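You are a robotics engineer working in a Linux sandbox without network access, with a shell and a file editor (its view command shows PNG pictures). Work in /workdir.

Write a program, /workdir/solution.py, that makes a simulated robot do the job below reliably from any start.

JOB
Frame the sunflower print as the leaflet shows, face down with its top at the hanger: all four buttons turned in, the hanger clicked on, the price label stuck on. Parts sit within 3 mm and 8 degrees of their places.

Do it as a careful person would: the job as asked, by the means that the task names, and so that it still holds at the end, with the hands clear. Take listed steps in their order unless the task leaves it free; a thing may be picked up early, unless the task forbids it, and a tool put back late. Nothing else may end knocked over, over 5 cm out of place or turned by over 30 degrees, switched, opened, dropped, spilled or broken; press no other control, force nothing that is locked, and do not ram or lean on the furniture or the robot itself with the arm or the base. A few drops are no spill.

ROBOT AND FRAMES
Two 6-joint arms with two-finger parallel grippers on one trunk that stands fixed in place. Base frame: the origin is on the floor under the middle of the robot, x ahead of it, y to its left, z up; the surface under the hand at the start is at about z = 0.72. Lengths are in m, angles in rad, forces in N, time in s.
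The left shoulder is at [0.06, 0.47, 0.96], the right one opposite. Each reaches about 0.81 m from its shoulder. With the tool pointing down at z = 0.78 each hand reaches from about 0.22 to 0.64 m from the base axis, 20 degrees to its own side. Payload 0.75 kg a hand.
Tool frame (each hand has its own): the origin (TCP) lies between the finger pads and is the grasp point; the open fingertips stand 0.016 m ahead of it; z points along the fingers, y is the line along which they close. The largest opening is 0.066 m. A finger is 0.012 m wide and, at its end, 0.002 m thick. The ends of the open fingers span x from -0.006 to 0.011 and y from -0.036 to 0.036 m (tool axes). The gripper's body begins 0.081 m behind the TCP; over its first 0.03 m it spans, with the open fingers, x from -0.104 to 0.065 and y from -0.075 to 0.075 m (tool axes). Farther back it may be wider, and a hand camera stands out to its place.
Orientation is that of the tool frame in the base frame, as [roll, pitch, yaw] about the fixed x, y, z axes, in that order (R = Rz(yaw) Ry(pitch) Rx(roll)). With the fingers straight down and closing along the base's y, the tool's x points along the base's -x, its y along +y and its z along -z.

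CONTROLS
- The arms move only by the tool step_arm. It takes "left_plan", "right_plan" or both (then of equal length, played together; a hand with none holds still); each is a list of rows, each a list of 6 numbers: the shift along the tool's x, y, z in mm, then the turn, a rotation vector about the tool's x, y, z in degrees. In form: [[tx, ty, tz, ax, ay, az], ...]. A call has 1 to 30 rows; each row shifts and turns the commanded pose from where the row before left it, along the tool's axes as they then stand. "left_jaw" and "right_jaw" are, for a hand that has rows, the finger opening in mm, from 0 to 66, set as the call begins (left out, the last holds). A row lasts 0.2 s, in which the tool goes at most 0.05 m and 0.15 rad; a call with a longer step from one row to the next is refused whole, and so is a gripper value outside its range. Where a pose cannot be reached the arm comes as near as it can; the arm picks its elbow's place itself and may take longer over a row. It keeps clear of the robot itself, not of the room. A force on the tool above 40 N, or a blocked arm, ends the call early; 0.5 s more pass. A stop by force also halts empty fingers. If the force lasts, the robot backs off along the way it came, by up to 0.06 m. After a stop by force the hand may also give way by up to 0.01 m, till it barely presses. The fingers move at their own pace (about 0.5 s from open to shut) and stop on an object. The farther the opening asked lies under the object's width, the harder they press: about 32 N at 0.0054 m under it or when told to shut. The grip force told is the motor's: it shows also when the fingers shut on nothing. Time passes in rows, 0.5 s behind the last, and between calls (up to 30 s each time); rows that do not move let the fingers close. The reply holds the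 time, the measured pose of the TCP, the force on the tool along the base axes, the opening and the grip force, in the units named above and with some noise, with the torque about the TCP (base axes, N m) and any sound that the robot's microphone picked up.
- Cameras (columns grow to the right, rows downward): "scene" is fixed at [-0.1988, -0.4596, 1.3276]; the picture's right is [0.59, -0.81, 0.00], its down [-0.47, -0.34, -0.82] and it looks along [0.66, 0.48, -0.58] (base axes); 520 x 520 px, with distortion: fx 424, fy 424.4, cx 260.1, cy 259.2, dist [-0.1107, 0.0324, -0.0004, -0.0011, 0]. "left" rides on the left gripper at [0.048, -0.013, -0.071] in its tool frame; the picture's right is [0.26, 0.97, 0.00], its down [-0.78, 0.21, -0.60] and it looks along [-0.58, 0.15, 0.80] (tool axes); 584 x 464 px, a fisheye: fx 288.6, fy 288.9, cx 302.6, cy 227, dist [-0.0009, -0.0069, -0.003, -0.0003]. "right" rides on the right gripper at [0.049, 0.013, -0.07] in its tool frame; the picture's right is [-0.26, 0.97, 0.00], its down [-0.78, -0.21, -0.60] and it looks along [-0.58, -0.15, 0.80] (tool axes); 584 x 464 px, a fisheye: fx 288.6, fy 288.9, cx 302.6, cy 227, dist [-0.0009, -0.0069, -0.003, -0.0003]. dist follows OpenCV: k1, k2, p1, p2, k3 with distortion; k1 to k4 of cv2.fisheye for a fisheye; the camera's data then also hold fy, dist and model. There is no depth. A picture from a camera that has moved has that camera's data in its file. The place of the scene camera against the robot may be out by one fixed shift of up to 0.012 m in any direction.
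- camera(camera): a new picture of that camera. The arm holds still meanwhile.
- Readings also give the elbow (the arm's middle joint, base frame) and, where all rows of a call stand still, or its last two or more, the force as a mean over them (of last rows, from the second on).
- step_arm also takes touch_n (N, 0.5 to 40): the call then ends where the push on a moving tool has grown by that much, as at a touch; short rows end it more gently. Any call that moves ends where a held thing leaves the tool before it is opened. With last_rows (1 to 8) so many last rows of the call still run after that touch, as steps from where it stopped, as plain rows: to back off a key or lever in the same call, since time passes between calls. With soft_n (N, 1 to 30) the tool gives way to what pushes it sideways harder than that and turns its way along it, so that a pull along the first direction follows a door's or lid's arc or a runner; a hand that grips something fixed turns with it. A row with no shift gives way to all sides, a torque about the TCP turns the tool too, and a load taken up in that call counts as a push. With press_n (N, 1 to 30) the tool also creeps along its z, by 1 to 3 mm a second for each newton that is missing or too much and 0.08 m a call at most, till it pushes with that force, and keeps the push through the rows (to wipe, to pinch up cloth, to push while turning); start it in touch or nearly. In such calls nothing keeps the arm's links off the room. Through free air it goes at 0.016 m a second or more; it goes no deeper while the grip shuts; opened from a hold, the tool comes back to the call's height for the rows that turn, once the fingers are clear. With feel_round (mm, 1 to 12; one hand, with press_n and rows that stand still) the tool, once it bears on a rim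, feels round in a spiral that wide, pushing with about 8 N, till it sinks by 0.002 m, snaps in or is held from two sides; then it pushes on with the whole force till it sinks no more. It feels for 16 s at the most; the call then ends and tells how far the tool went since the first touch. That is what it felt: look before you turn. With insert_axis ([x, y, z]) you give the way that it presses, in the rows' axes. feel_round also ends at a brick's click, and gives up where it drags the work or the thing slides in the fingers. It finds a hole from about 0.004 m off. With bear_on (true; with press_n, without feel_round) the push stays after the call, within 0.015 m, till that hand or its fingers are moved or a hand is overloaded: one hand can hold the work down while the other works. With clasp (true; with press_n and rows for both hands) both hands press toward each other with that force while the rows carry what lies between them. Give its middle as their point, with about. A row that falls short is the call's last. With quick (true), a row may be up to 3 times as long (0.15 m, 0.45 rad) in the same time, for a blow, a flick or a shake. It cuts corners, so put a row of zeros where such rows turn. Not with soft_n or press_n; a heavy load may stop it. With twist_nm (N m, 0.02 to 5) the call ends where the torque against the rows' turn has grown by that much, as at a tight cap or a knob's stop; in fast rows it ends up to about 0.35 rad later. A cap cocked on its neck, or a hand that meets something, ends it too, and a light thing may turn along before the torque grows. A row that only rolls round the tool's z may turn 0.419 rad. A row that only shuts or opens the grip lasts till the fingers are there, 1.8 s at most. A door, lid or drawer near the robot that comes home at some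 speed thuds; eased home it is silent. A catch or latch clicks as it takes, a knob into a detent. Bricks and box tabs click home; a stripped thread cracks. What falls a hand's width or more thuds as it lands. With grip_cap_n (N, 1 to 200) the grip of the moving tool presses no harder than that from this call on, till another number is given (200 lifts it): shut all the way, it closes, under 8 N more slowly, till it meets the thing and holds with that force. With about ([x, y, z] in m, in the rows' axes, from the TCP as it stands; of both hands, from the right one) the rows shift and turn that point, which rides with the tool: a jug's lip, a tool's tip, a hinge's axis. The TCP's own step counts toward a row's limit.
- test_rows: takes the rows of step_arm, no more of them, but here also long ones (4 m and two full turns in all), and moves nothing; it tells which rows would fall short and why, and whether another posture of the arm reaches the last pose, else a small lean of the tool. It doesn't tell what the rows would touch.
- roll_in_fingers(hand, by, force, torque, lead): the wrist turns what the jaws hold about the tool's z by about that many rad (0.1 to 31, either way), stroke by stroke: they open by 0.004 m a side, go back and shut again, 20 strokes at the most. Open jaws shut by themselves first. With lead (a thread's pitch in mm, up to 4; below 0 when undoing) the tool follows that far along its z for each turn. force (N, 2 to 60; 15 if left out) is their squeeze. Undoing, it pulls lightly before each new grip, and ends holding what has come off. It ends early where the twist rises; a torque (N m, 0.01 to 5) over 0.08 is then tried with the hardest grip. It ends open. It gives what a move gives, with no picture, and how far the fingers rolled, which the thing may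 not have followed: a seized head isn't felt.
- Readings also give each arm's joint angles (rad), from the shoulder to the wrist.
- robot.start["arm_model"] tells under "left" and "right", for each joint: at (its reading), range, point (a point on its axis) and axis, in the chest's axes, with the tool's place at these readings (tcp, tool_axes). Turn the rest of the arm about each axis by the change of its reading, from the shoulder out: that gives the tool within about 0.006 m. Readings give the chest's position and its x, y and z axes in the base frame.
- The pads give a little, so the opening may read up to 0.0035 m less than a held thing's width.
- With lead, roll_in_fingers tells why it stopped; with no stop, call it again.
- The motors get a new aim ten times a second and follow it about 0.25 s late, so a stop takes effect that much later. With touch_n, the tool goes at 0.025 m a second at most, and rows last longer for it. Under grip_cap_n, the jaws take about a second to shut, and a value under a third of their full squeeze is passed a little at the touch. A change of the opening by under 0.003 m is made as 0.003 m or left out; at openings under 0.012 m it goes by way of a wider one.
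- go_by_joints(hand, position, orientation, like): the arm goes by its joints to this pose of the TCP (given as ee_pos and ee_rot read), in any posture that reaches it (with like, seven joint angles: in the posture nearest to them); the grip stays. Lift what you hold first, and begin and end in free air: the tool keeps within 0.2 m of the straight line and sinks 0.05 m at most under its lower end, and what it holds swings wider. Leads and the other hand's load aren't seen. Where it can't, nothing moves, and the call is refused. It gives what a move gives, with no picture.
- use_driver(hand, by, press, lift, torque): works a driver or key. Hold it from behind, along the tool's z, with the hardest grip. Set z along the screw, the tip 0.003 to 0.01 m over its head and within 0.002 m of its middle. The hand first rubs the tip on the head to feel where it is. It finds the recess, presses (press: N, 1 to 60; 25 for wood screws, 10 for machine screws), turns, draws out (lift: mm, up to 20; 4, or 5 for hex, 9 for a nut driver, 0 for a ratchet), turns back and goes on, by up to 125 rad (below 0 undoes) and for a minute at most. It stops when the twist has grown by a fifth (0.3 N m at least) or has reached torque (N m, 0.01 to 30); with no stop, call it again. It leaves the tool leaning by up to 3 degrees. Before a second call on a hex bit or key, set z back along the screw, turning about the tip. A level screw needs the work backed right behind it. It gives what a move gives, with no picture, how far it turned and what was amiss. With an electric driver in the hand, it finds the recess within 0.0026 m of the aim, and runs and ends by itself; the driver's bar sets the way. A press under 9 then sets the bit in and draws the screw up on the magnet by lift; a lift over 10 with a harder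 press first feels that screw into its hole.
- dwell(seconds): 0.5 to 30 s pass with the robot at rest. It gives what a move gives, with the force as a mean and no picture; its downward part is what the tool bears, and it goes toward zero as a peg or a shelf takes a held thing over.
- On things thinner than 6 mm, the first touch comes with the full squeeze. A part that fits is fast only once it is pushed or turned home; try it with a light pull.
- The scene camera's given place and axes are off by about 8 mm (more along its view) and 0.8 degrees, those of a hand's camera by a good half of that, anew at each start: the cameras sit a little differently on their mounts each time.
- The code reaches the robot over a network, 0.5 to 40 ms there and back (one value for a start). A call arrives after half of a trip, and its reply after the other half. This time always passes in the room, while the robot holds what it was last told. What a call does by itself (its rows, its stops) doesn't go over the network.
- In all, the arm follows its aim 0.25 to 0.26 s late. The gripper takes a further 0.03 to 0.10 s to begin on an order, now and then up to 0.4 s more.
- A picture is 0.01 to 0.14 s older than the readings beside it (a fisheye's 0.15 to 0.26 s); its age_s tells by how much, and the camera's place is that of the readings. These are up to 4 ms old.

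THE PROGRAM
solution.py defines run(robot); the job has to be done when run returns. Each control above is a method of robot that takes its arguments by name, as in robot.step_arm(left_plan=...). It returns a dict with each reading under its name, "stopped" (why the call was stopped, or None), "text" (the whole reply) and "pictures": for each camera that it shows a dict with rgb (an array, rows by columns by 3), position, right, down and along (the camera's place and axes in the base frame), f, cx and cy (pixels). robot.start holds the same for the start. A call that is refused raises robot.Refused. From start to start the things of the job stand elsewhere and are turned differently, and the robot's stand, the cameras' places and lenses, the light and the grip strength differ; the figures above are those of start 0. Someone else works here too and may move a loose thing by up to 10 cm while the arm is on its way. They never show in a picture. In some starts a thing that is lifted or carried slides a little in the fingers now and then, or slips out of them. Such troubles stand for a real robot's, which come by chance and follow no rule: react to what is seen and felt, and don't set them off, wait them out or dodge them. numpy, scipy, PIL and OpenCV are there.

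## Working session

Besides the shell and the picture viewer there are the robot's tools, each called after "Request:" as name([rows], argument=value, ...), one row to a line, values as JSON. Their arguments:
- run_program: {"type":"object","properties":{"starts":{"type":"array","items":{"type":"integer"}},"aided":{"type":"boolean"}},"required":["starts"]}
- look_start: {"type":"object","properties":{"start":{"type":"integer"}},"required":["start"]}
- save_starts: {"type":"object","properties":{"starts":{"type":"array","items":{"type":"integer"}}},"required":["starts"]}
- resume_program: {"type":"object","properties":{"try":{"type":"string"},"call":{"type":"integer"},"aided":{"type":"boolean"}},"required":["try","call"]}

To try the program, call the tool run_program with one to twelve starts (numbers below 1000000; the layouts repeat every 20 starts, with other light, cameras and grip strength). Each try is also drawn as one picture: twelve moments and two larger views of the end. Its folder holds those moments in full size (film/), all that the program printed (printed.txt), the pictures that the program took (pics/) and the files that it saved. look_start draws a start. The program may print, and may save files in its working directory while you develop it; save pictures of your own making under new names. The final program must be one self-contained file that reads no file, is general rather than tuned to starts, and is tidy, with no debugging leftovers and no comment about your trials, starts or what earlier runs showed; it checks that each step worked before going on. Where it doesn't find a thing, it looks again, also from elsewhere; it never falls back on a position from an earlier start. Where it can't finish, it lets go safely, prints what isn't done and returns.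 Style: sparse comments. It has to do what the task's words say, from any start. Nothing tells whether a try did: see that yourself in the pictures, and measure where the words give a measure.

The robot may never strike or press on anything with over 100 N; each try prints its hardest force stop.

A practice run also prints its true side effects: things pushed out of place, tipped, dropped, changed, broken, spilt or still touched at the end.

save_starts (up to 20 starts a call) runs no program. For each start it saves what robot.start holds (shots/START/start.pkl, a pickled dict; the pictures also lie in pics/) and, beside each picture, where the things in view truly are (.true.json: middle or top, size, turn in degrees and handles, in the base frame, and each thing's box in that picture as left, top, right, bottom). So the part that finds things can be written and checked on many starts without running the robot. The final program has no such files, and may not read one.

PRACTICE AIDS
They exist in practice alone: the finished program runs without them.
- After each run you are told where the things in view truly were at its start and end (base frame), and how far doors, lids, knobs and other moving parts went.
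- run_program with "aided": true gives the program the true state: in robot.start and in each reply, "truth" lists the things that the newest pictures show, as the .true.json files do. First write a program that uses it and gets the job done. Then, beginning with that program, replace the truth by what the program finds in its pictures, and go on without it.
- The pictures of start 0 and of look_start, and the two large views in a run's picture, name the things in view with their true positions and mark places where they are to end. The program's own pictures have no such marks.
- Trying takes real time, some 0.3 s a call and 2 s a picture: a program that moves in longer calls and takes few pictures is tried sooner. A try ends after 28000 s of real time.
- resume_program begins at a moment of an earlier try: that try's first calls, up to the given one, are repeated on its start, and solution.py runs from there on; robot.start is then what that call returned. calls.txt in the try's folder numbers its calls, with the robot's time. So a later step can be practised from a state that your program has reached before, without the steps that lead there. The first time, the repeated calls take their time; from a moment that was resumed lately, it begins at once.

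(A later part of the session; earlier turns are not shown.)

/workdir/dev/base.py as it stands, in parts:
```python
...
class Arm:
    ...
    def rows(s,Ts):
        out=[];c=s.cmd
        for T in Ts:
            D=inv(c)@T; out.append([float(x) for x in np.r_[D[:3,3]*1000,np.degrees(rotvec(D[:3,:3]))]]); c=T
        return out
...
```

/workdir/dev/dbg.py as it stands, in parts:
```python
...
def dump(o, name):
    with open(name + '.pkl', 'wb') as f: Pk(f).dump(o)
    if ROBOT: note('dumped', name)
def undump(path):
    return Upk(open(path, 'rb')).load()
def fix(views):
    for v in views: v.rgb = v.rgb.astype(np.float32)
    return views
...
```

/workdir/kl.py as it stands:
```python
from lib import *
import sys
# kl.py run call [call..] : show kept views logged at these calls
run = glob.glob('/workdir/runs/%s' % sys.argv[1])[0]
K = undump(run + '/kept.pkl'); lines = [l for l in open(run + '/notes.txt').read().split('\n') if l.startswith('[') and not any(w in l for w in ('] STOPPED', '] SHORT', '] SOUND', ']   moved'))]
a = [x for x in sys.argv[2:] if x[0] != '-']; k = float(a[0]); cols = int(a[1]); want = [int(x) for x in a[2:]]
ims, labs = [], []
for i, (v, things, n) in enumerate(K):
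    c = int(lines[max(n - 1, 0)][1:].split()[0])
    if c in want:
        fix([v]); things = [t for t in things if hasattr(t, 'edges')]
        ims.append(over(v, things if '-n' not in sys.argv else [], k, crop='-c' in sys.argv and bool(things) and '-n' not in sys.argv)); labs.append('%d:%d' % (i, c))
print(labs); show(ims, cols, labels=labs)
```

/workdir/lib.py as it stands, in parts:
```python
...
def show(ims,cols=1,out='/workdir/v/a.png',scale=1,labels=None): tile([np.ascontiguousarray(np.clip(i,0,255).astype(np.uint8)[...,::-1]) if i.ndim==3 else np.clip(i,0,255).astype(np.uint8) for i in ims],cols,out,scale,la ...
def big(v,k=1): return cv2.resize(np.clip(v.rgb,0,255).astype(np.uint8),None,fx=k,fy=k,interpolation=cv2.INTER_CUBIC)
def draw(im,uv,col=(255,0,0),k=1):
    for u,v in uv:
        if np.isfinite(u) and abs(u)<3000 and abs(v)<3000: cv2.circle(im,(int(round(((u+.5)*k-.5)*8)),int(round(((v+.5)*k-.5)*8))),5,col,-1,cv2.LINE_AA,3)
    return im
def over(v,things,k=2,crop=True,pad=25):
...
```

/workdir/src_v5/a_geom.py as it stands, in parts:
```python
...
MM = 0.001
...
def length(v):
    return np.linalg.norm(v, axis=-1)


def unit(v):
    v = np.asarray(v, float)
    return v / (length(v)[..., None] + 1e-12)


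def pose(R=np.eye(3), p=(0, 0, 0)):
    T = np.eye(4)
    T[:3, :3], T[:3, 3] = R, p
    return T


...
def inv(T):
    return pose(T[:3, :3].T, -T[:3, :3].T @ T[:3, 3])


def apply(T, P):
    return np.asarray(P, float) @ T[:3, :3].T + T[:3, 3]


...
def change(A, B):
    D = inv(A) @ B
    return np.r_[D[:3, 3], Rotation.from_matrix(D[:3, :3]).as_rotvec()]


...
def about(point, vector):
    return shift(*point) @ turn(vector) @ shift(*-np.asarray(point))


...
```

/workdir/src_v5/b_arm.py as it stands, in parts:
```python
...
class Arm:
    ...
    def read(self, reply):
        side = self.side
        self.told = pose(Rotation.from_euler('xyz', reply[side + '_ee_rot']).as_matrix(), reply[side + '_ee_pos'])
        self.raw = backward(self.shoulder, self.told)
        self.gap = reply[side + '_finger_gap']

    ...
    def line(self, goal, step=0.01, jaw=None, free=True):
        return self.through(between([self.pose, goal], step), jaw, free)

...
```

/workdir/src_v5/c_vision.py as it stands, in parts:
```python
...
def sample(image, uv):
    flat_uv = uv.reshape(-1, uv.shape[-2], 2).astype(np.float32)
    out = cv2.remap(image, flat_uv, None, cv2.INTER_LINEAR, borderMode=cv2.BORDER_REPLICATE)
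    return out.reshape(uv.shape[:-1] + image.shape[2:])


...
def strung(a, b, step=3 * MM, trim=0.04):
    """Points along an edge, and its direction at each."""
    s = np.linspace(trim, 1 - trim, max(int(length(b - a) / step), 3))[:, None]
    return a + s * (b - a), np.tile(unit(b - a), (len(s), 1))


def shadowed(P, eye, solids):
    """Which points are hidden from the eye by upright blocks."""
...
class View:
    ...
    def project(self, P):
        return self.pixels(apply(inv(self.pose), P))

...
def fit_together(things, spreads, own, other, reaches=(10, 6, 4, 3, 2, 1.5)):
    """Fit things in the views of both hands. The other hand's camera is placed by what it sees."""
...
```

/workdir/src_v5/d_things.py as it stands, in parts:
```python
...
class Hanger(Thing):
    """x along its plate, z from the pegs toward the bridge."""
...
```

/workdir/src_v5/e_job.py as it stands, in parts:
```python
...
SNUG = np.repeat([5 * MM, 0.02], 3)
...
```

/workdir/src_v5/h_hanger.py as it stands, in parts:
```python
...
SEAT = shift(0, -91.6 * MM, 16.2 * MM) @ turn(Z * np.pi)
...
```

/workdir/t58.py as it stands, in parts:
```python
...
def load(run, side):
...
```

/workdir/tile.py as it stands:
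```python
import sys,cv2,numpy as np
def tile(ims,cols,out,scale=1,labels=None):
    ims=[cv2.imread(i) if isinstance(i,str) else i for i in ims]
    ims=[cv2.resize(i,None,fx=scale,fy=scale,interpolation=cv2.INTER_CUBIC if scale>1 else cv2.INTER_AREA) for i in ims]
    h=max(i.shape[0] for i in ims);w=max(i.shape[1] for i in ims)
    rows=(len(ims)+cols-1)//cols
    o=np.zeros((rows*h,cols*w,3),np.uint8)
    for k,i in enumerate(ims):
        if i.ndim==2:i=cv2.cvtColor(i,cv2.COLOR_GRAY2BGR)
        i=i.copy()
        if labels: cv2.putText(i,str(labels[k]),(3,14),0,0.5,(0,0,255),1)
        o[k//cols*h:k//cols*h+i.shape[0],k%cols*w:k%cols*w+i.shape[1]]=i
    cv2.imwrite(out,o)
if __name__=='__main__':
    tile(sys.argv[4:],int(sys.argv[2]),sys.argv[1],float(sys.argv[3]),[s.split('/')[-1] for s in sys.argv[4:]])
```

```bash
cd /workdir && grep -v "settle\|best\|option" runs/079_start190/notes.txt | head -30 | cut -c1-200
```

```text
[60 157s] find glass pane [np.float64(0.84), np.float64(0.67)] [0.4449 0.3499 0.8011] -118.613
[60 157s]   truth glass pane {'centre': [0.445, 0.341, 0.802], 'yaw': -117.0, 'tilt': 89, 'foot_top_z': [0.726, 0.878]}
[65 170s] gap 1.700 [ 1.0204  0.8023 -0.2277  3.0436  1.3699  0.6326]
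[66 172s]   moved glass pane [0.444, 0.342, 0.802] -119.0 -> [0.444, 0.341, 0.835] -119.0 tilt 89
[66 172s]   holder [0.444, 0.341, 0.731] -119.000 0
[67 180s]   moved glass pane [0.444, 0.341, 0.835] -119.0 -> [0.46, 0.187, 0.939] 86.0 tilt 120
[68 186s]   moved glass pane [0.46, 0.187, 0.939] 86.0 -> [0.425, 0.014, 0.821] -78.0 tilt 36
[69 188s]   moved glass pane [0.425, 0.014, 0.821] -78.0 -> [0.409, -0.007, 0.796] -91.0 tilt 30
[72 194s] watch [0.81 0.74] [ 0.7  0.1 -0.6  5.8 16.6  0.8] at [ 2.7 11.2 78.6] frame [402.7   0.7 720.8] -89.668
[72 194s]   true in frame glass pane [ 2. 10. 78.] -1.000 30 [0.758, 0.838] [0.4, -0.006, 0.728] -90.000
[73 198s]   moved glass pane [0.41, -0.008, 0.798] -91.0 -> [0.403, -0.006, 0.781] -91.0 tilt 32
[80 202s] watch [0.81 0.69] [-0.5  0.4  0.1 -0.3  0.6 -4. ] at [ 0.9  4.  64. ] frame [402.5   0.9 720.1] -89.745
[80 202s]   true in frame glass pane [ 0.  3. 63.] -1.000 32 [0.736, 0.829] [0.4, -0.006, 0.728] -90.000
[86 208s] watch [0.79 0.78] [-0.6  0.3  0.  -0.2  0.2  1.1] at [ 0.9  3.9 54.2] frame [402.4   1.3 720.2] -89.590
[86 208s]   true in frame glass pane [ 0.  3. 53.] -1.000 32 [0.726, 0.819] [0.4, -0.006, 0.728] -90.000
[87 213s]   moved glass pane [0.403, -0.006, 0.773] -91.0 -> [0.414, -0.011, 0.765] -91.0 tilt 30
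[89 213s] watch [0.83 0.94] [ 0.2 -0.1  0.  -0.   0.  -2.4] at [ 0.9 10.9 45.4] frame [406.3  -3.  720.5] -89.959
[89 213s]   true in frame glass pane [ 0.8 11.  45. ] 0.000 30 [0.725, 0.805] [0.403, -0.01, 0.728] -91.000
[89 213s] entered [[-50.4, 75.9, 0.6], [51.6, 76.6, 1.0]]
[89 213s] dumped step2
[89 213s] dumped entered0
[90 216s]   moved glass pane [0.414, -0.011, 0.765] -91.0 -> [0.408, -0.011, 0.754] -90.0 tilt 22
[92 226s]   moved glass pane [0.41, -0.009, 0.752] -89.0 -> [0.408, -0.012, 0.726] -89.0 tilt 0
[98 238s] frame 0.927 [0.89, 0.89] [409.3314  -6.2736 720.1844] -87.147
[98 238s] inspect [0.99 1.  ] [1.   1.   1.   0.83 0.74 0.88 0.82 0.67 0.78] xy [0.  0.1] z [0.6 0.9 0.5 0.3] frame [409.4  -6.3 720.2]
[98 238s]   true in frame glass pane [0. 0. 6.] 0.000 0 [0.725, 0.727] [0.405, -0.013, 0.728] -88.000
[98 238s] dumped step3
[98 238s] END
[98 238s] dumped kept
[98 238s] dumped lags
```

```bash
cd /workdir && grep -v "settle\|best\|option" runs/077_start199/notes.txt | grep -A40 "dumped step17" | cut -c1-200 | head -24; rm -f v/a.png; python kl.py 077_start199 3 4 359 377 382 401 -n >/dev/null; cat > t61.py <<'E'
from lib import *
import sys
run = glob.glob('/workdir/runs/%s' % sys.argv[1])[0]
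K = undump(run + '/kept.pkl'); lines = [l for l in open(run + '/notes.txt').read().split('\n') if l.startswith('[') and not any(w in l for w in ('] STOPPED', '] SHORT', '] SOUND', ']   moved'))]
want = [int(x) for x in sys.argv[4:]]; k = float(sys.argv[2]); ims = []; labs = []
for i, (v, things, n) in enumerate(K):
    c = int(lines[max(n - 1, 0)][1:].split()[0])
    things = [t for t in things if t.name != 'frame' and hasattr(t, 'edges')]
    if c in want and things:
        fix([v]); ims.append(over(v, things, k, pad=30)); labs.append('%d:%d' % (i, c))
show(ims, int(sys.argv[3]), labels=labs)
E
rm -f v/a.png; python t61.py 077_start199 3 4 359 377 382
```

```text
[283 643s] dumped step17
[286 652s] frame 0.945 [0.41, 0.41] [421.0286  -3.6405 720.1568] -85.570
[293 676s] frame 0.926 [0.97, 0.97] [481.0887  -7.0274 720.1162] -90.201
[296 686s] glints [[384.0, 190.0]] [0.42]
[298 690s] hanger 0.856 [0.98, 0.66] [0.3857 0.1939 0.7228] -46.894
[298 690s]   truth picture hanger None
[300 695s] hanger 0.989 [1.0, 0.49] [0.3847 0.1937 0.7233] -46.641
[300 695s]   truth picture hanger None
[312 708s] gap 21.200
[313 710s] dumped hanger_taken
[316 723s] frame 0.939 [0.51, 0.51] [479.3604  -9.0088 719.2562] -90.222
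[320 731s] watch [0.86 0.92] [ -0.3   0.8   0.8 -63.2  -4.2  -2. ] at [ -0.5 -91.1  48.8] frame [479.3  -8.9 719.1] -90.209
[333 744s] watch [0.83 0.93] [ -0.4   0.1   0.4 -29.5  -4.2  -4.4] at [  1.3 -90.7  29.5] frame [478.2  -8.  717.9] -90.020
[340 750s] watch [0.85 0.88] [  0.1   0.    0.4 -19.1  -7.5   4.6] at [ -0.7 -92.4  23.7] frame [479.   -8.8 719.1] -90.194
[352 760s] watch [0.84 0.79] [   0.3    2.3    0.1 -167.7    0.8    0.9] at [  1.2 -92.1  22.5] frame [478.7  -8.9 719.1] -90.238
[352 760s] to seat [  -1.2    0.5    6.3 -177.8   12.    -3.5]
[359 767s] watch [0.8  0.68] [ 0.  -0.1 -1.4 -1.4 19.6 -0. ] at [ -0.6 -91.7  26.6] frame [478.8  -9.3 719.3] -90.331
[359 767s] TROUBLE set_hanger the picture hanger is not seen in the hand 
[368 798s] frame 0.931 [0.97, 0.97] [480.4245  -8.1466 719.9552] -90.335
[374 817s] frame 0.992 [0.43, 0.43] [478.8661  -8.9366 719.3221] -90.273
[377 824s] watch [0.82 0.75] [ 0.2 -0.8 -1.9 -8.4 15.4 -2.9] at [ -1.6 -91.2  43.5] frame [479.1  -9.1 719.7] -90.263
[382 828s] watch [0.83 0.67] [ 0.1 -0.  -1.6 -1.4 13.3 -3.8] at [ -0.2 -91.7  27.2] frame [479.1  -8.8 719.4] -90.197
[382 828s] TROUBLE set_hanger the picture hanger is not seen in the hand 
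[390 857s] frame 0.930 [0.97, 0.97] [480.6393  -8.3274 719.6909] -90.389
```

View /workdir/v/a.png

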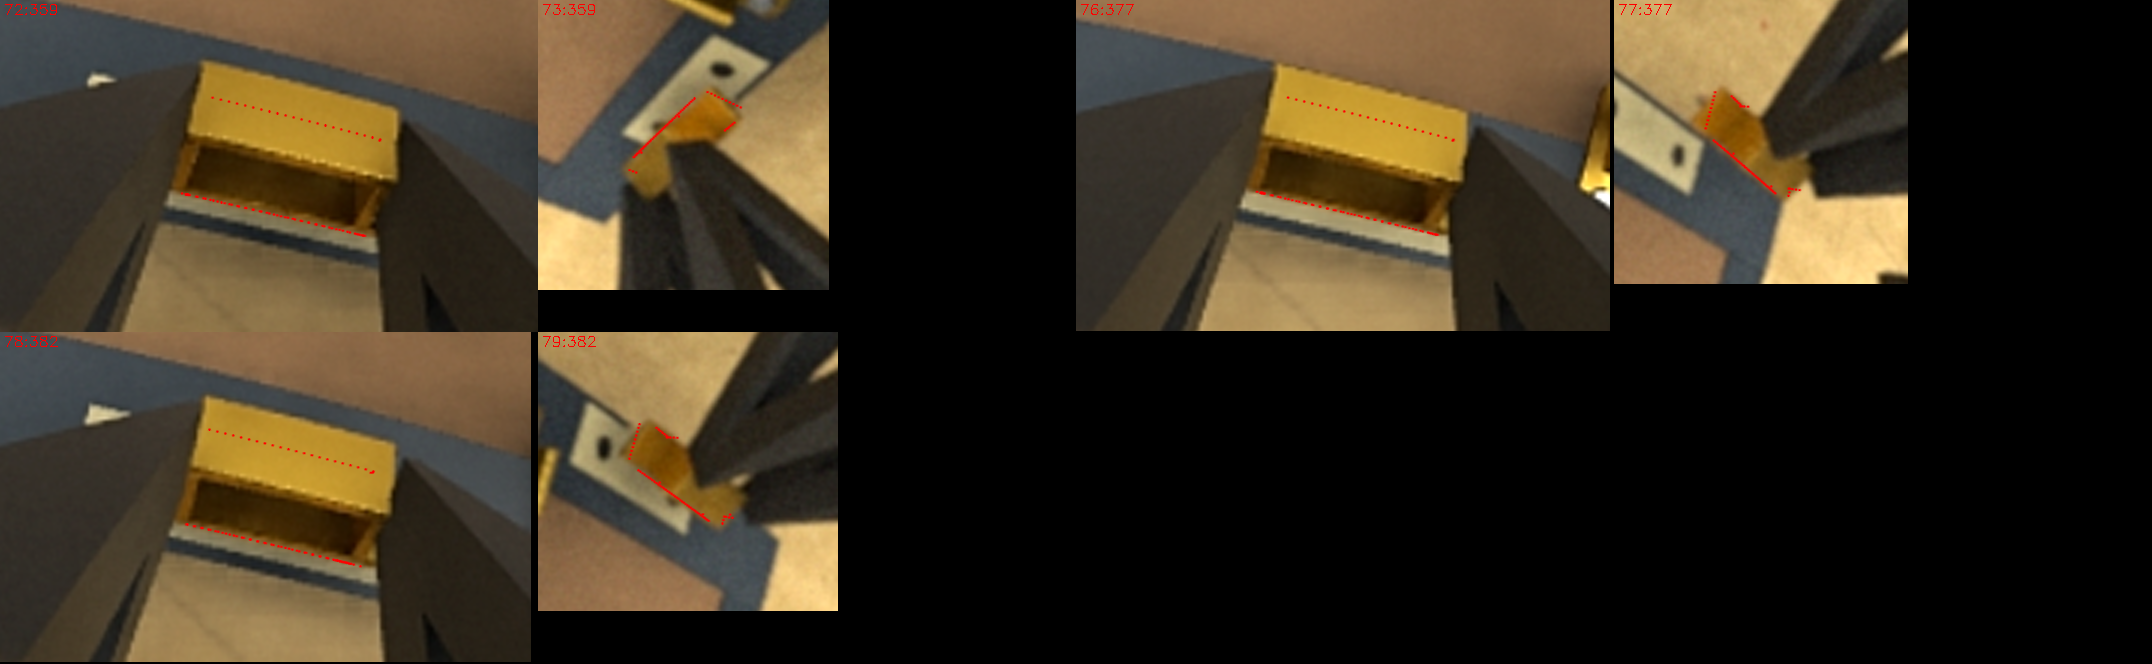

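```bash
cd /workdir && for R in runs/07[3-7]_start*; do [ -f $R/hanger_taken.pkl ] || continue; echo "${R##*/}: $(grep -A200 'dumped hanger_taken' $R/notes.txt | sed '/dumped step18/q' | grep -E 'watch|to seat|TROUBLE' | python3 -c "
import sys,re
out=[]
for l in sys.stdin:
    if 'TROUBLE' in l: out.append('TROUBLE'); continue
    g=re.findall(r'\[([^\]]*)\]',l)
    if 'watch' in l:
        s=g[1].split(); c=g[2].split(); out.append('%s(%d)'%(s[1],float(c[3])))
    else:
        c=[float(x) for x in g[1].split()]; out.append('<%.1f %.1f %.1f>'%tuple(c[:3]))
print(' '.join(out))")"; done | cut -c1-260
```

```text
073_start140: 0.96(-58) 0.96(-32) 0.96(-6) 0.94(-30) <-0.3 -0.3 2.2>
073_start141: 1.(-71) 0.98(-39) 0.96(-4) 0.95(-56) <-0.5 -0.5 3.4>
073_start146: 0.97(-64) 0.95(-44) 0.96(8) 0.9(3) <-0.1 -0.4 3.4>
073_start147: 0.88(-44) 0.97(-25) 0.97(-16) 0.96(12) <-3.9 -1.5 6.8> 0.97(-10) 0.96(10) 0.96(3) <-0.3 -0.5 2.8>
073_start151: 0.97(-116) 0.89(-2) 0.91(2) 0.9(-77) <-0.7 -0.4 3.4>
073_start153: 0.92(-102) 0.93(131) 0.98(-97) 0.97(-106) <-2.5 -1.3 7.1> 0.98(-121) 0.94(12) 0.94(81) <-1.5 -0.3 3.4>
073_start156: 1.(-49) 0.95(-40) 0.95(1) 0.97(-43) <-0.3 -0.2 1.9>
073_start157: 0.97(-113) 0.99(85) 1.(-128) 0.98(10) <-1.3 -3.2 6.9> 0.96(4) 0.97(0) 0.94(-2) <-0.5 0.0 2.9>
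073_start159: 0.97(-68) 0.99(-36) 0.93(-9) 0.95(-37) <-0.2 -0.2 2.5>
076_start162: 0.97(-46) 0.92(-38) 0.97(3) 0.96(-22) <-0.3 -0.4 2.2>
076_start163: 0.99(-61) 0.94(-27) 0.95(-6) 0.97(-4) <-1.4 -0.3 3.3>
076_start164: 0.98(-62) 0.98(-23) 0.95(-8) 0.99(-10) <-1.8 -0.6 7.0> 0.99(-12) 0.94(2) 0.92(0) <-0.5 -0.4 2.4>
076_start165: 0.97(-47) 0.99(-34) 0.97(1) 0.96(3) <-0.5 -0.5 1.9>
076_start168: 0.99(-49) 0.98(-37) 0.97(-4) 0.97(-17) <-0.3 -0.5 2.5>
076_start169: 1.(-66) 0.95(-19) 0.96(-6) 0.91(2) <-0.4 -0.3 3.1>
076_start174: 0.98(-43) 0.95(-19) 0.95(2) 0.94(-3) <-0.1 -0.3 2.3>
076_start175: 0.97(-43) 0.97(-20) 0.94(-7) 0.96(-15) <-0.5 -0.3 1.6>
076_start178: 1.(-51) 0.97(-25) 1.(0) 0.97(-3) <-0.8 -0.3 3.2>
077_start172: 0.94(-55) 0.97(-30) 0.96(8) 0.96(6) <-0.5 -0.3 3.8>
077_start181: 0.93(-60) 0.95(-45) 0.94(0) 0.92(-30) <0.1 -0.1 2.7>
077_start186: 0.98(-58) 0.98(-31) 0.96(0) 0.97(10) <-0.3 -0.6 1.8>
077_start187: 0.97(-57) 1.(-25) 0.94(0) 1.(-16) <-0.1 -0.3 2.1>
077_start191: 0.97(-29) 0.98(0) 0.98(-3) 0.97(0) <-2.4 -1.5 7.0> 0.99(-1) 0.97(3) 0.92(-2) <-0.4 -0.3 2.8>
077_start193: 0.95(-59) 0.98(-64) 0.97(3) 0.99(-3) <-0.3 -0.5 2.6>
077_start196: 0.95(-73) 0.95(-39) 0.96(6) 0.97(12) <-0.8 -0.4 3.6>
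077_start197: 0.96(-59) 0.98(-74) 0.92(26) 0.87(-29) <-0.7 -0.3 2.5>
077_start199: 0.92(-63) 0.93(-29) 0.88(-19) 0.79(-167) <-1.2 0.5 6.3> 0.68(-1) TROUBLE 0.75(-8) 0.67(-1) TROUBLE 0.57(0) TROUBLE TROUBLE
```

```bash
cd /workdir && cat > t62.py <<'E'
from lib import *
import sys, pickle
data = []
for run in sorted(glob.glob('/workdir/runs/07[3-7]_start*')):
    K = undump(run + '/kept.pkl'); lines = [l for l in open(run + '/notes.txt').read().split('\n') if l.startswith('[') and not any(w in l for w in ('] STOPPED', '] SHORT', '] SOUND', ']   moved'))]
    idx = [i for i, (v, things, n) in enumerate(K) if len(things) == 2 and things[1].name == 'picture hanger']
    for i in idx[::2]:
        n = K[i][2]; txt = [l for l in lines[max(n - 2, 0):n]]
        data.append((run[-12:], txt, K[i][0], K[i + 1][0], K[i][1]))
dump(data, '/workdir/v/hanger'); print(len(data))
for d in data[:12]: print(d[0], d[1][-1][:150])
ims = []; labs = []; seen = set()
for name, txt, own, other, things in data:
    if name in seen: continue
    seen.add(name); fix([own])
    uv = own.project(apply(things[1].pose, [0, 0, 0.006])); u, v = uv.astype(int)
    ims.append(cv2.resize(own.rgb[v - 45:v + 45, u - 55:u + 55], None, fx=2, fy=2, interpolation=cv2.INTER_CUBIC)); labs.append(name[-3:])
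show(ims, 7, labels=labs)
E
rm -f v/a.png; python t62.py
```

```text
153
073_start140 [336 717s]   true in frame picture hanger [  1.7 -97.   48. ] 180.000 0 [0.759, 0.777] [0.482, -0.009, 0.728] -91.000
073_start140 [349 729s]   true in frame picture hanger [  0.6 -93.   30. ] 180.000 3 [0.741, 0.759] [0.482, -0.009, 0.728] -91.000
073_start140 [361 740s]   true in frame picture hanger [  0.6 -92.   24. ] 180.000 5 [0.735, 0.753] [0.482, -0.009, 0.728] -91.000
073_start140 [373 750s]   true in frame picture hanger [  0.6 -91.   20. ] 180.000 2 [0.731, 0.749] [0.481, -0.009, 0.728] -91.000
073_start140 [378 755s]   true in frame picture hanger [  0.6 -92.   20. ] 181.000 0 [0.731, 0.748] [0.481, -0.009, 0.728] -91.000
073_start141 [351 764s]   true in frame picture hanger [  0.6 -94.   53. ] 181.000 0 [0.764, 0.782] [0.484, -0.012, 0.728] -91.000
073_start141 [355 768s]   true in frame picture hanger [ -0.4 -92.   30. ] 181.000 4 [0.741, 0.759] [0.484, -0.012, 0.728] -91.000
073_start141 [362 774s]   true in frame picture hanger [  0.6 -92.   26. ] 181.000 6 [0.736, 0.755] [0.484, -0.012, 0.728] -91.000
073_start141 [374 784s]   true in frame picture hanger [ -0. -91.  21.] 180.000 5 [0.732, 0.75] [0.484, -0.011, 0.728] -90.000
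073_start141 [379 789s]   true in frame picture hanger [ -0. -91.  20.] 180.000 0 [0.731, 0.748] [0.484, -0.011, 0.728] -90.000
073_start146 [315 705s]   true in frame picture hanger [  0.6 -92.   53. ] 180.000 0 [0.764, 0.782] [0.478, -0.009, 0.728] -91.000
073_start146 [326 715s]   true in frame picture hanger [  0.6 -91.   30. ] 180.000 4 [0.741, 0.759] [0.478, -0.009, 0.728] -91.000
```

View /workdir/v/a.png

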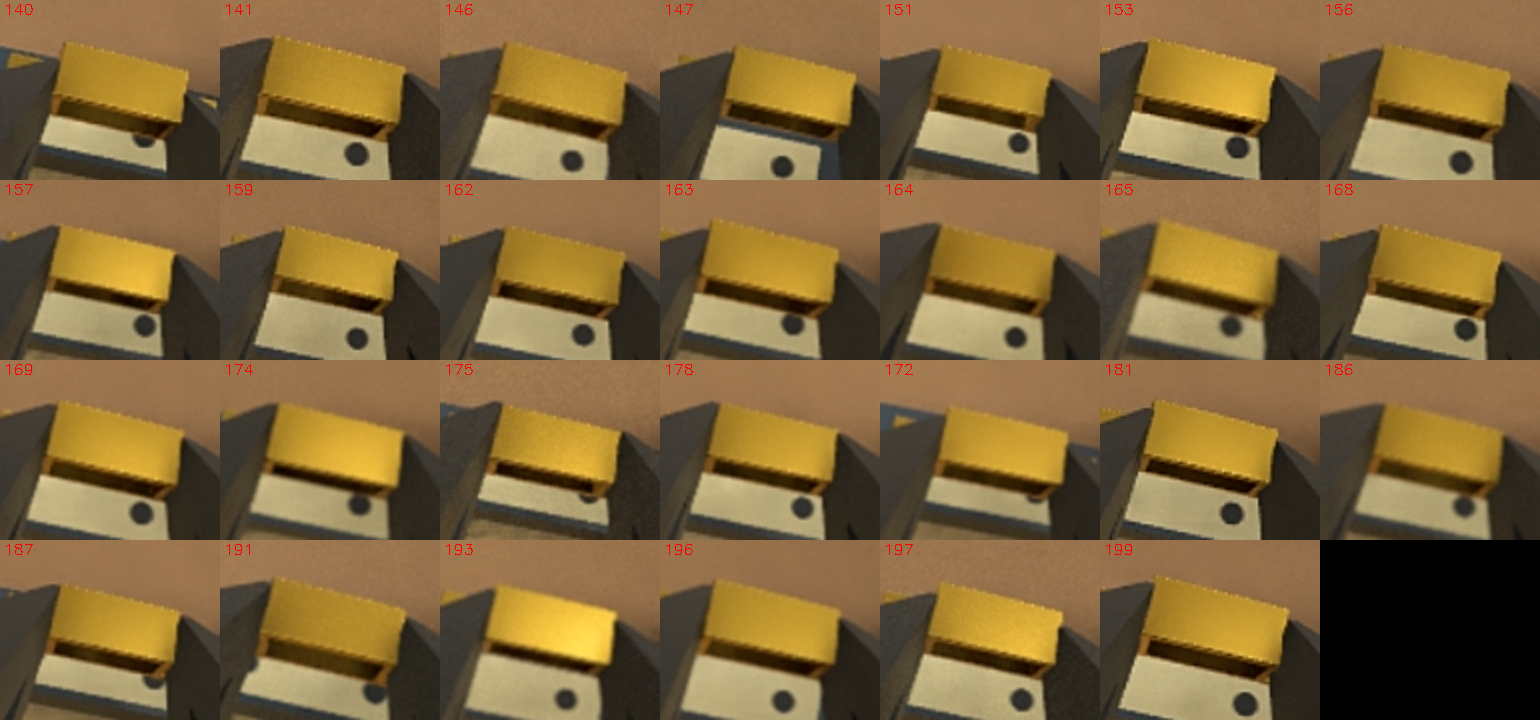

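```bash
cd /workdir && cat > t63.py <<'E'
from lib import *
data = undump('/workdir/v/hanger.pkl'); seen = set(); ims = []
for name, txt, own, other, (frame, h) in data:
    if name in seen or name[-3:] not in ('153', '181', '168', '199'): continue
    seen.add(name); fix([own, other])
    # upright pose at the same place
    rel = change(frame.pose @ SEAT, h.pose); print(name, (rel / MM).round(1))
    for v, k, pad in ((own, 5, 14), (other, 8, 10)):
        im = big(v, k); U = []
        for part in h.solids:
            for axis, i, j in itertools.product(range(3), (0, 1), (0, 1)):
                a, b = np.moveaxis(part, axis, 2)[i, j]
                P = strung(a, b, 0.7 * MM, 0)[0]; eye = apply(inv(h.pose), v.pose[:3, 3]); P = P[~shadowed(P, eye, h.solids)]
                if len(P): uv = v.project(apply(h.pose, P)); draw(im, uv, (255, 0, 0), k); U.append(uv)
        U = np.concatenate(U); a = np.maximum((U.min(0) - pad) * k, 0).astype(int); b = ((U.max(0) + pad) * k).astype(int); ims.append(im[a[1]:b[1], a[0]:b[0]])
show(ims[:4], 2)
E
rm -f v/a.png; python t63.py; grep -h "picture hanger" -A0 shots/*/pics/*left.true.json 2>/dev/null | head -2 | cut -c1-300; python - <<'E'
import json,glob
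for f in glob.glob('/workdir/shots/*/*/*.true.json')[:40]+glob.glob('/workdir/shots/*/*.true.json')[:40]:
    d=json.load(open(f)); d=d if isinstance(d,list) else d.get('things',d)
    for t in d:
        if isinstance(t,dict) and t.get('name')=='picture hanger': print(t); raise SystemExit
E
```

```text
073_start153 [  -0.9    1.2   33.3 -111.6   14.9    1.7]
076_start168 [ -1.1   1.2  32.6 -48.5   2.9 -11.2]
077_start181 [ -0.6  -0.6  33.9 -57.6   5.    0.2]
077_start199 [  0.5  -0.5  32.6 -67.6 -13.   -2.8]
{"time_s": 0.0, "things": [{"name": "picture frame", "centre": [0.453, -0.057, 0.728], "size": [0.151, 0.201, 0.016], "yaw": -94.0, "tilt": 0, "foot_top_z": [0.72, 0.736], "box": [148, 105, 256, 249]}, {"name": "glass pane", "centre": [0.439, 0.305, 0.802], "size": [0.102, 0.152, 0.002], "yaw": -77.
--
{'name': 'picture hanger', 'centre': [0.308, 0.197, 0.725], 'size': [0.04, 0.01, 0.017], 'yaw': -143.0, 'tilt': 90, 'foot_top_z': [0.72, 0.73], 'box': [330, 427, 356, 441]}
```

View /workdir/v/a.png

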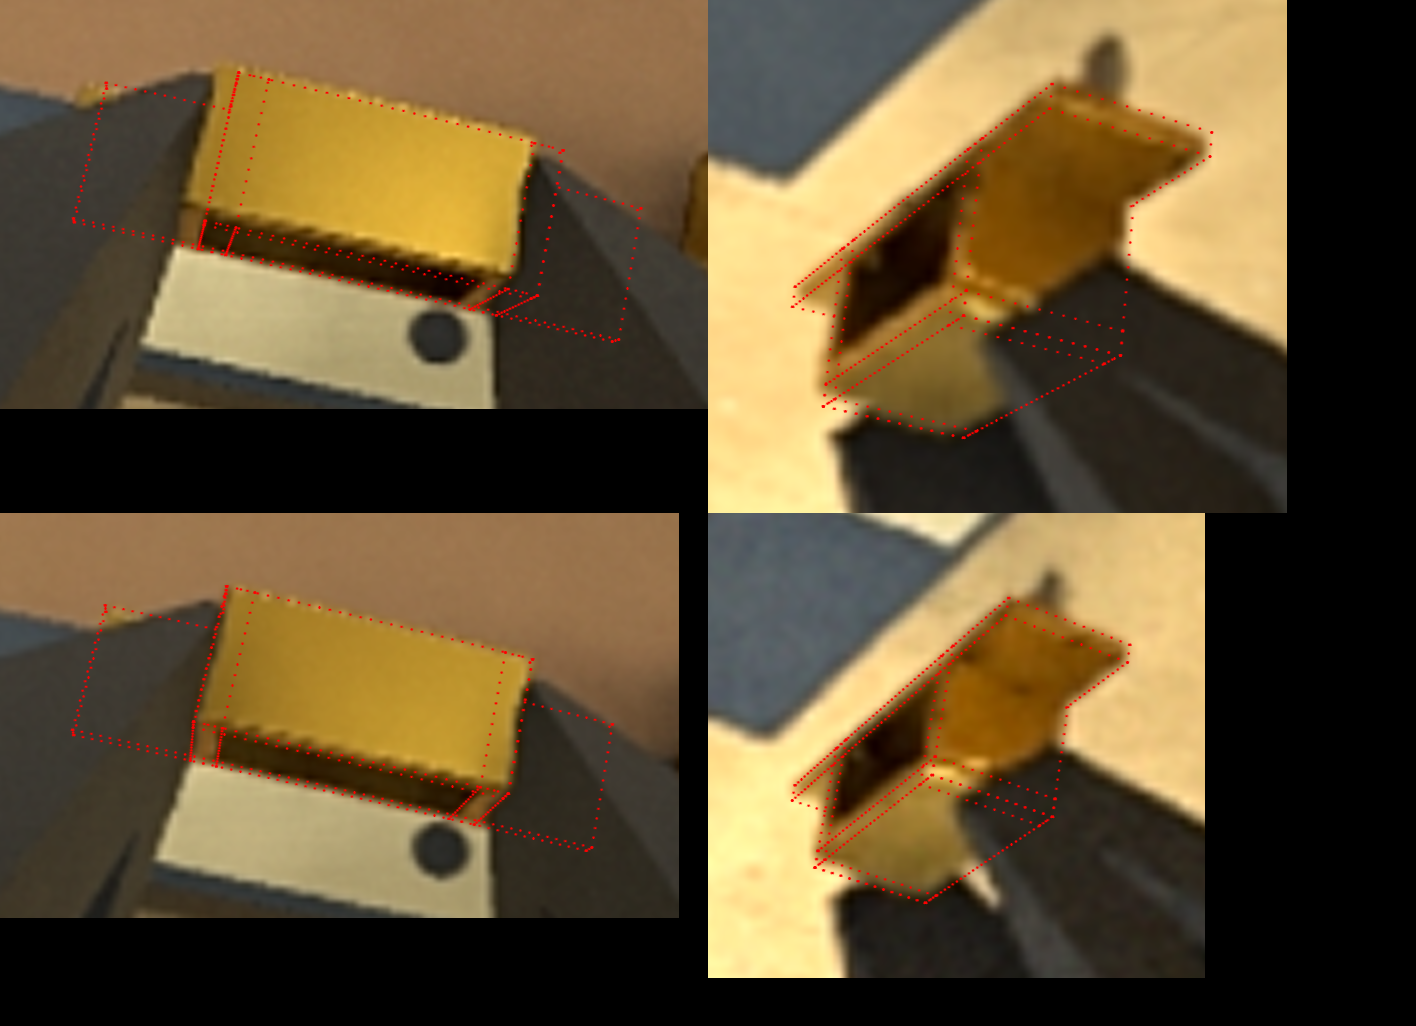

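```bash
cd /workdir && cat > t64.py <<'E'
from lib import *
import re, sys
data = undump('/workdir/v/hanger.pkl')
_edges = Hanger.edges
Z0 = 10.2
def edges(self, eye):
    P, D, S = _edges(self, eye)
    if self.pose[2, 2] > 0.7 and unit(eye)[2] > 0.6 and eye[1] > 0 and length(eye) < 0.12:
        a, d = strung(*MM * np.array([(8, 5, Z0), (-8, 5, Z0)]), 0.8 * MM)
        P, D, S = np.r_[P, a], np.r_[D, d], np.r_[S, np.ones(len(a))]
    return P, D, S
Hanger.edges = edges
def trial(contrast, z0, sp, verbose=False):
    global Z0; Z0 = z0; Hanger.contrast = contrast; out = []; prev = None
    for name, txt, own, other, (frame, h) in data:
        first = name != prev; prev = name
        if not first: continue
        fix([own, other]); f = copy.copy(frame); g = copy.copy(h); o = copy.copy(other)
        shares = fit_together([f, g], [SNUG, sp], own, o)
        rel = change(f.pose @ SEAT, g.pose); out.append(np.r_[shares[1], rel / MM])
        if verbose: print(name, out[-1].round(1))
    out = np.array(out); print(contrast, z0, out.mean(0).round(2), out.std(0).round(2))
sp = [0.7 * MM, 1.5 * MM, 1.5 * MM, 0.15, 0.02, 0.02]
for c in ((0, 0.7, -1), (0.2, 0.5, -1)):
    for z0 in (9.5, 10.2, 11): trial(c, z0, sp)
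trial((0, 0.7, -1), 10.2, sp, True)
E
python t64.py
```

```text
(0, 0.7, -1) 9.5 [  0.88  -0.67   0.79  33.14 -62.69   0.28  -3.98] [ 0.06  1.27  2.09  2.04 65.4  12.07  5.72]
(0, 0.7, -1) 10.2 [  0.93  -0.66   0.79  33.13 -63.35   0.02  -4.5 ] [ 0.05  1.28  2.09  2.04 64.5  11.84  5.88]
(0, 0.7, -1) 11 [  0.95  -0.66   0.77  33.16 -72.68  -0.87  -5.14] [ 0.05  1.28  2.1   2.04 62.13 11.7   6.05]
(0.2, 0.5, -1) 9.5 [  0.9   -0.62   0.8   33.04 -51.58   2.07  -5.77] [ 0.06  1.28  2.11  2.04 68.44 11.95  6.22]
(0.2, 0.5, -1) 10.2 [  0.94  -0.61   0.79  33.03 -57.64   2.07  -6.17] [ 0.06  1.28  2.12  2.04 66.48 11.85  6.25]
(0.2, 0.5, -1) 11 [  0.95  -0.64   0.76  33.08 -70.16   1.64  -6.46] [ 0.06  1.28  2.11  2.04 62.56 11.61  6.06]
073_start140 [  0.9  -1.9   5.1  30.1 -39.    9.6 -13.1]
073_start141 [  0.9  -0.8   1.8  34.9 -43.8   8.7   3.3]
073_start146 [  0.9  -1.2   0.6  34.8 -70.7  -4.8  -2.5]
073_start147 [  0.9  -5.2  -3.   37.1 -45.  -20.   -8.4]
073_start151 [  0.9   0.5   2.2  33.5 -50.1  13.   -2.7]
073_start153 [  1.   -0.7   1.4  33.2 -42.7  17.8   1.2]
073_start156 [  1.   -1.6  -1.1  33.2 -39.  -13.9   1.5]
073_start157 [  1.    0.8  -0.2  32.2 -50.5  -9.7  -3.4]
073_start159 [  0.9  -0.   -1.6  33.4 -46.1   6.1  -6.8]
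076_start162 [  0.9   0.5  -0.3  33.1 -24.4 -12.2   6.2]
076_start163 [  0.9  -0.8   3.   34.5 -48.2  20.3  -3.8]
076_start164 [  1.   -1.2   0.1  34.2 -61.7   0.7   5. ]
076_start165 [  0.9  -1.3   1.2  32.5 -66.  -25.3 -13.6]
076_start168 [  1.   -1.3   1.1  32.6 -46.1   7.4 -14.9]
076_start169 [  0.9   0.4   1.   32.6 -48.7  -0.3  -5.5]
076_start174 [   0.8   -2.6   -1.2   35.8 -256.8    1.4    3.4]
076_start175 [  1.    0.1   3.5  30.5 -25.6  12.8 -10.3]
076_start178 [  1.    0.2   1.1  34.  -38.8  -4.8   3.8]
077_start172 [  1.    0.2   4.   28.3 -26.  -12.4 -12.6]
077_start181 [  1.   -0.6  -0.5  33.9 -32.7  12.2  -5.7]
077_start186 [  0.9  -0.5   2.2  31.5 -66.2  -4.9  -6.9]
077_start187 [  0.9   1.1   3.3  30.7 -38.3 -17.9  -8.5]
077_start191 [  0.9   0.6   2.6  30.2 -18.1  -3.5  -0.6]
077_start193 [   0.8   -1.5   -4.1   36.  -312.    10.1   -9.1]
077_start196 [  0.9  -1.4  -0.8  36.6 -56.1   0.   -6.9]
077_start197 [  1.    0.3   0.2  32.6 -77.3  13.1  -3.4]
077_start199 [  0.9   0.2  -0.5  32.6 -41.   -3.1  -7.1]
(0, 0.7, -1) 10.2 [  0.93  -0.66   0.79  33.13 -63.35   0.02  -4.5 ] [ 0.05  1.28  2.09  2.04 64.5  11.84  5.88]
```

```bash
cd /workdir && cat > t65.py <<'E'
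from lib import *
import re
data = undump('/workdir/v/hanger.pkl'); prev = None
W = 1100; im = np.full((900, W, 3), 255, np.uint8); rows = []
for name, txt, own, other, (frame, h) in data:
    first = name != prev; prev = name
    if not first: continue
    fix([own]); rel = change(frame.pose @ SEAT, h.pose)
    T = h.pose @ about(5 * MM * Z, -X * rel[3])      # upright, as it truly is
    eye = apply(inv(T), own.pose[:3, 3]); d = unit(eye - 8 * MM * Z); u = unit(np.cross(d, X))
    s = np.arange(-12, 12, 0.1)
    P = 8 * MM * Z + MM * (s[:, None, None] * u + np.linspace(-6, 6, 13)[:, None] * X)
    c = sample(own.rgb, own.project(apply(T, P))).mean(1)
    def where(p): v = p * MM - eye; v = v / -(v @ d) * length(eye - 8 * MM * Z) + eye - 8 * MM * Z; return v @ u / MM
    marks = [where(np.array(p, float)) for p in ((0, -5, 11), (0, 5, 11), (0, 5, 9.5), (0, 5, 1.5), (0, 5, 0))]
    ch = c @ (0, 0.7, -1); g = np.gradient(ch); k = np.abs(s - marks[0]) < 2; far = s[k][np.abs(g[k]).argmax()]
    s = s - far + marks[0]
    for j, w in enumerate(((0, 0.7, -1), (0, 0.6, 0), (0, 0, 0.8))):
        pts = np.c_[W / 2 + s * 45, 200 + 300 * j - (c @ w) * 1.3 + 60 * (j > 0)].astype(np.int32); cv2.polylines(im, [pts], False, tuple(int(x) for x in np.random.randint(0, 200, 3)), 1, cv2.LINE_AA)
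    for m in marks: cv2.line(im, (int(W / 2 + m * 45), 0), (int(W / 2 + m * 45), 20), (255, 0, 0), 1)
    rows.append(marks + [np.degrees(np.arcsin(d[2]))])
print(np.mean(rows, 0), np.std(rows, 0))
for m in np.mean(rows, 0)[:5]: cv2.line(im, (int(W / 2 + m * 45), 0), (int(W / 2 + m * 45), 900), (255, 0, 0), 1)
show([im])
E
rm -f v/a.png; python t65.py
```

```text
[-5.7976  3.7746  4.2718  6.6988  7.1159 67.852 ] [0.0192 0.119  0.0791 0.117  0.151  1.5   ]
```

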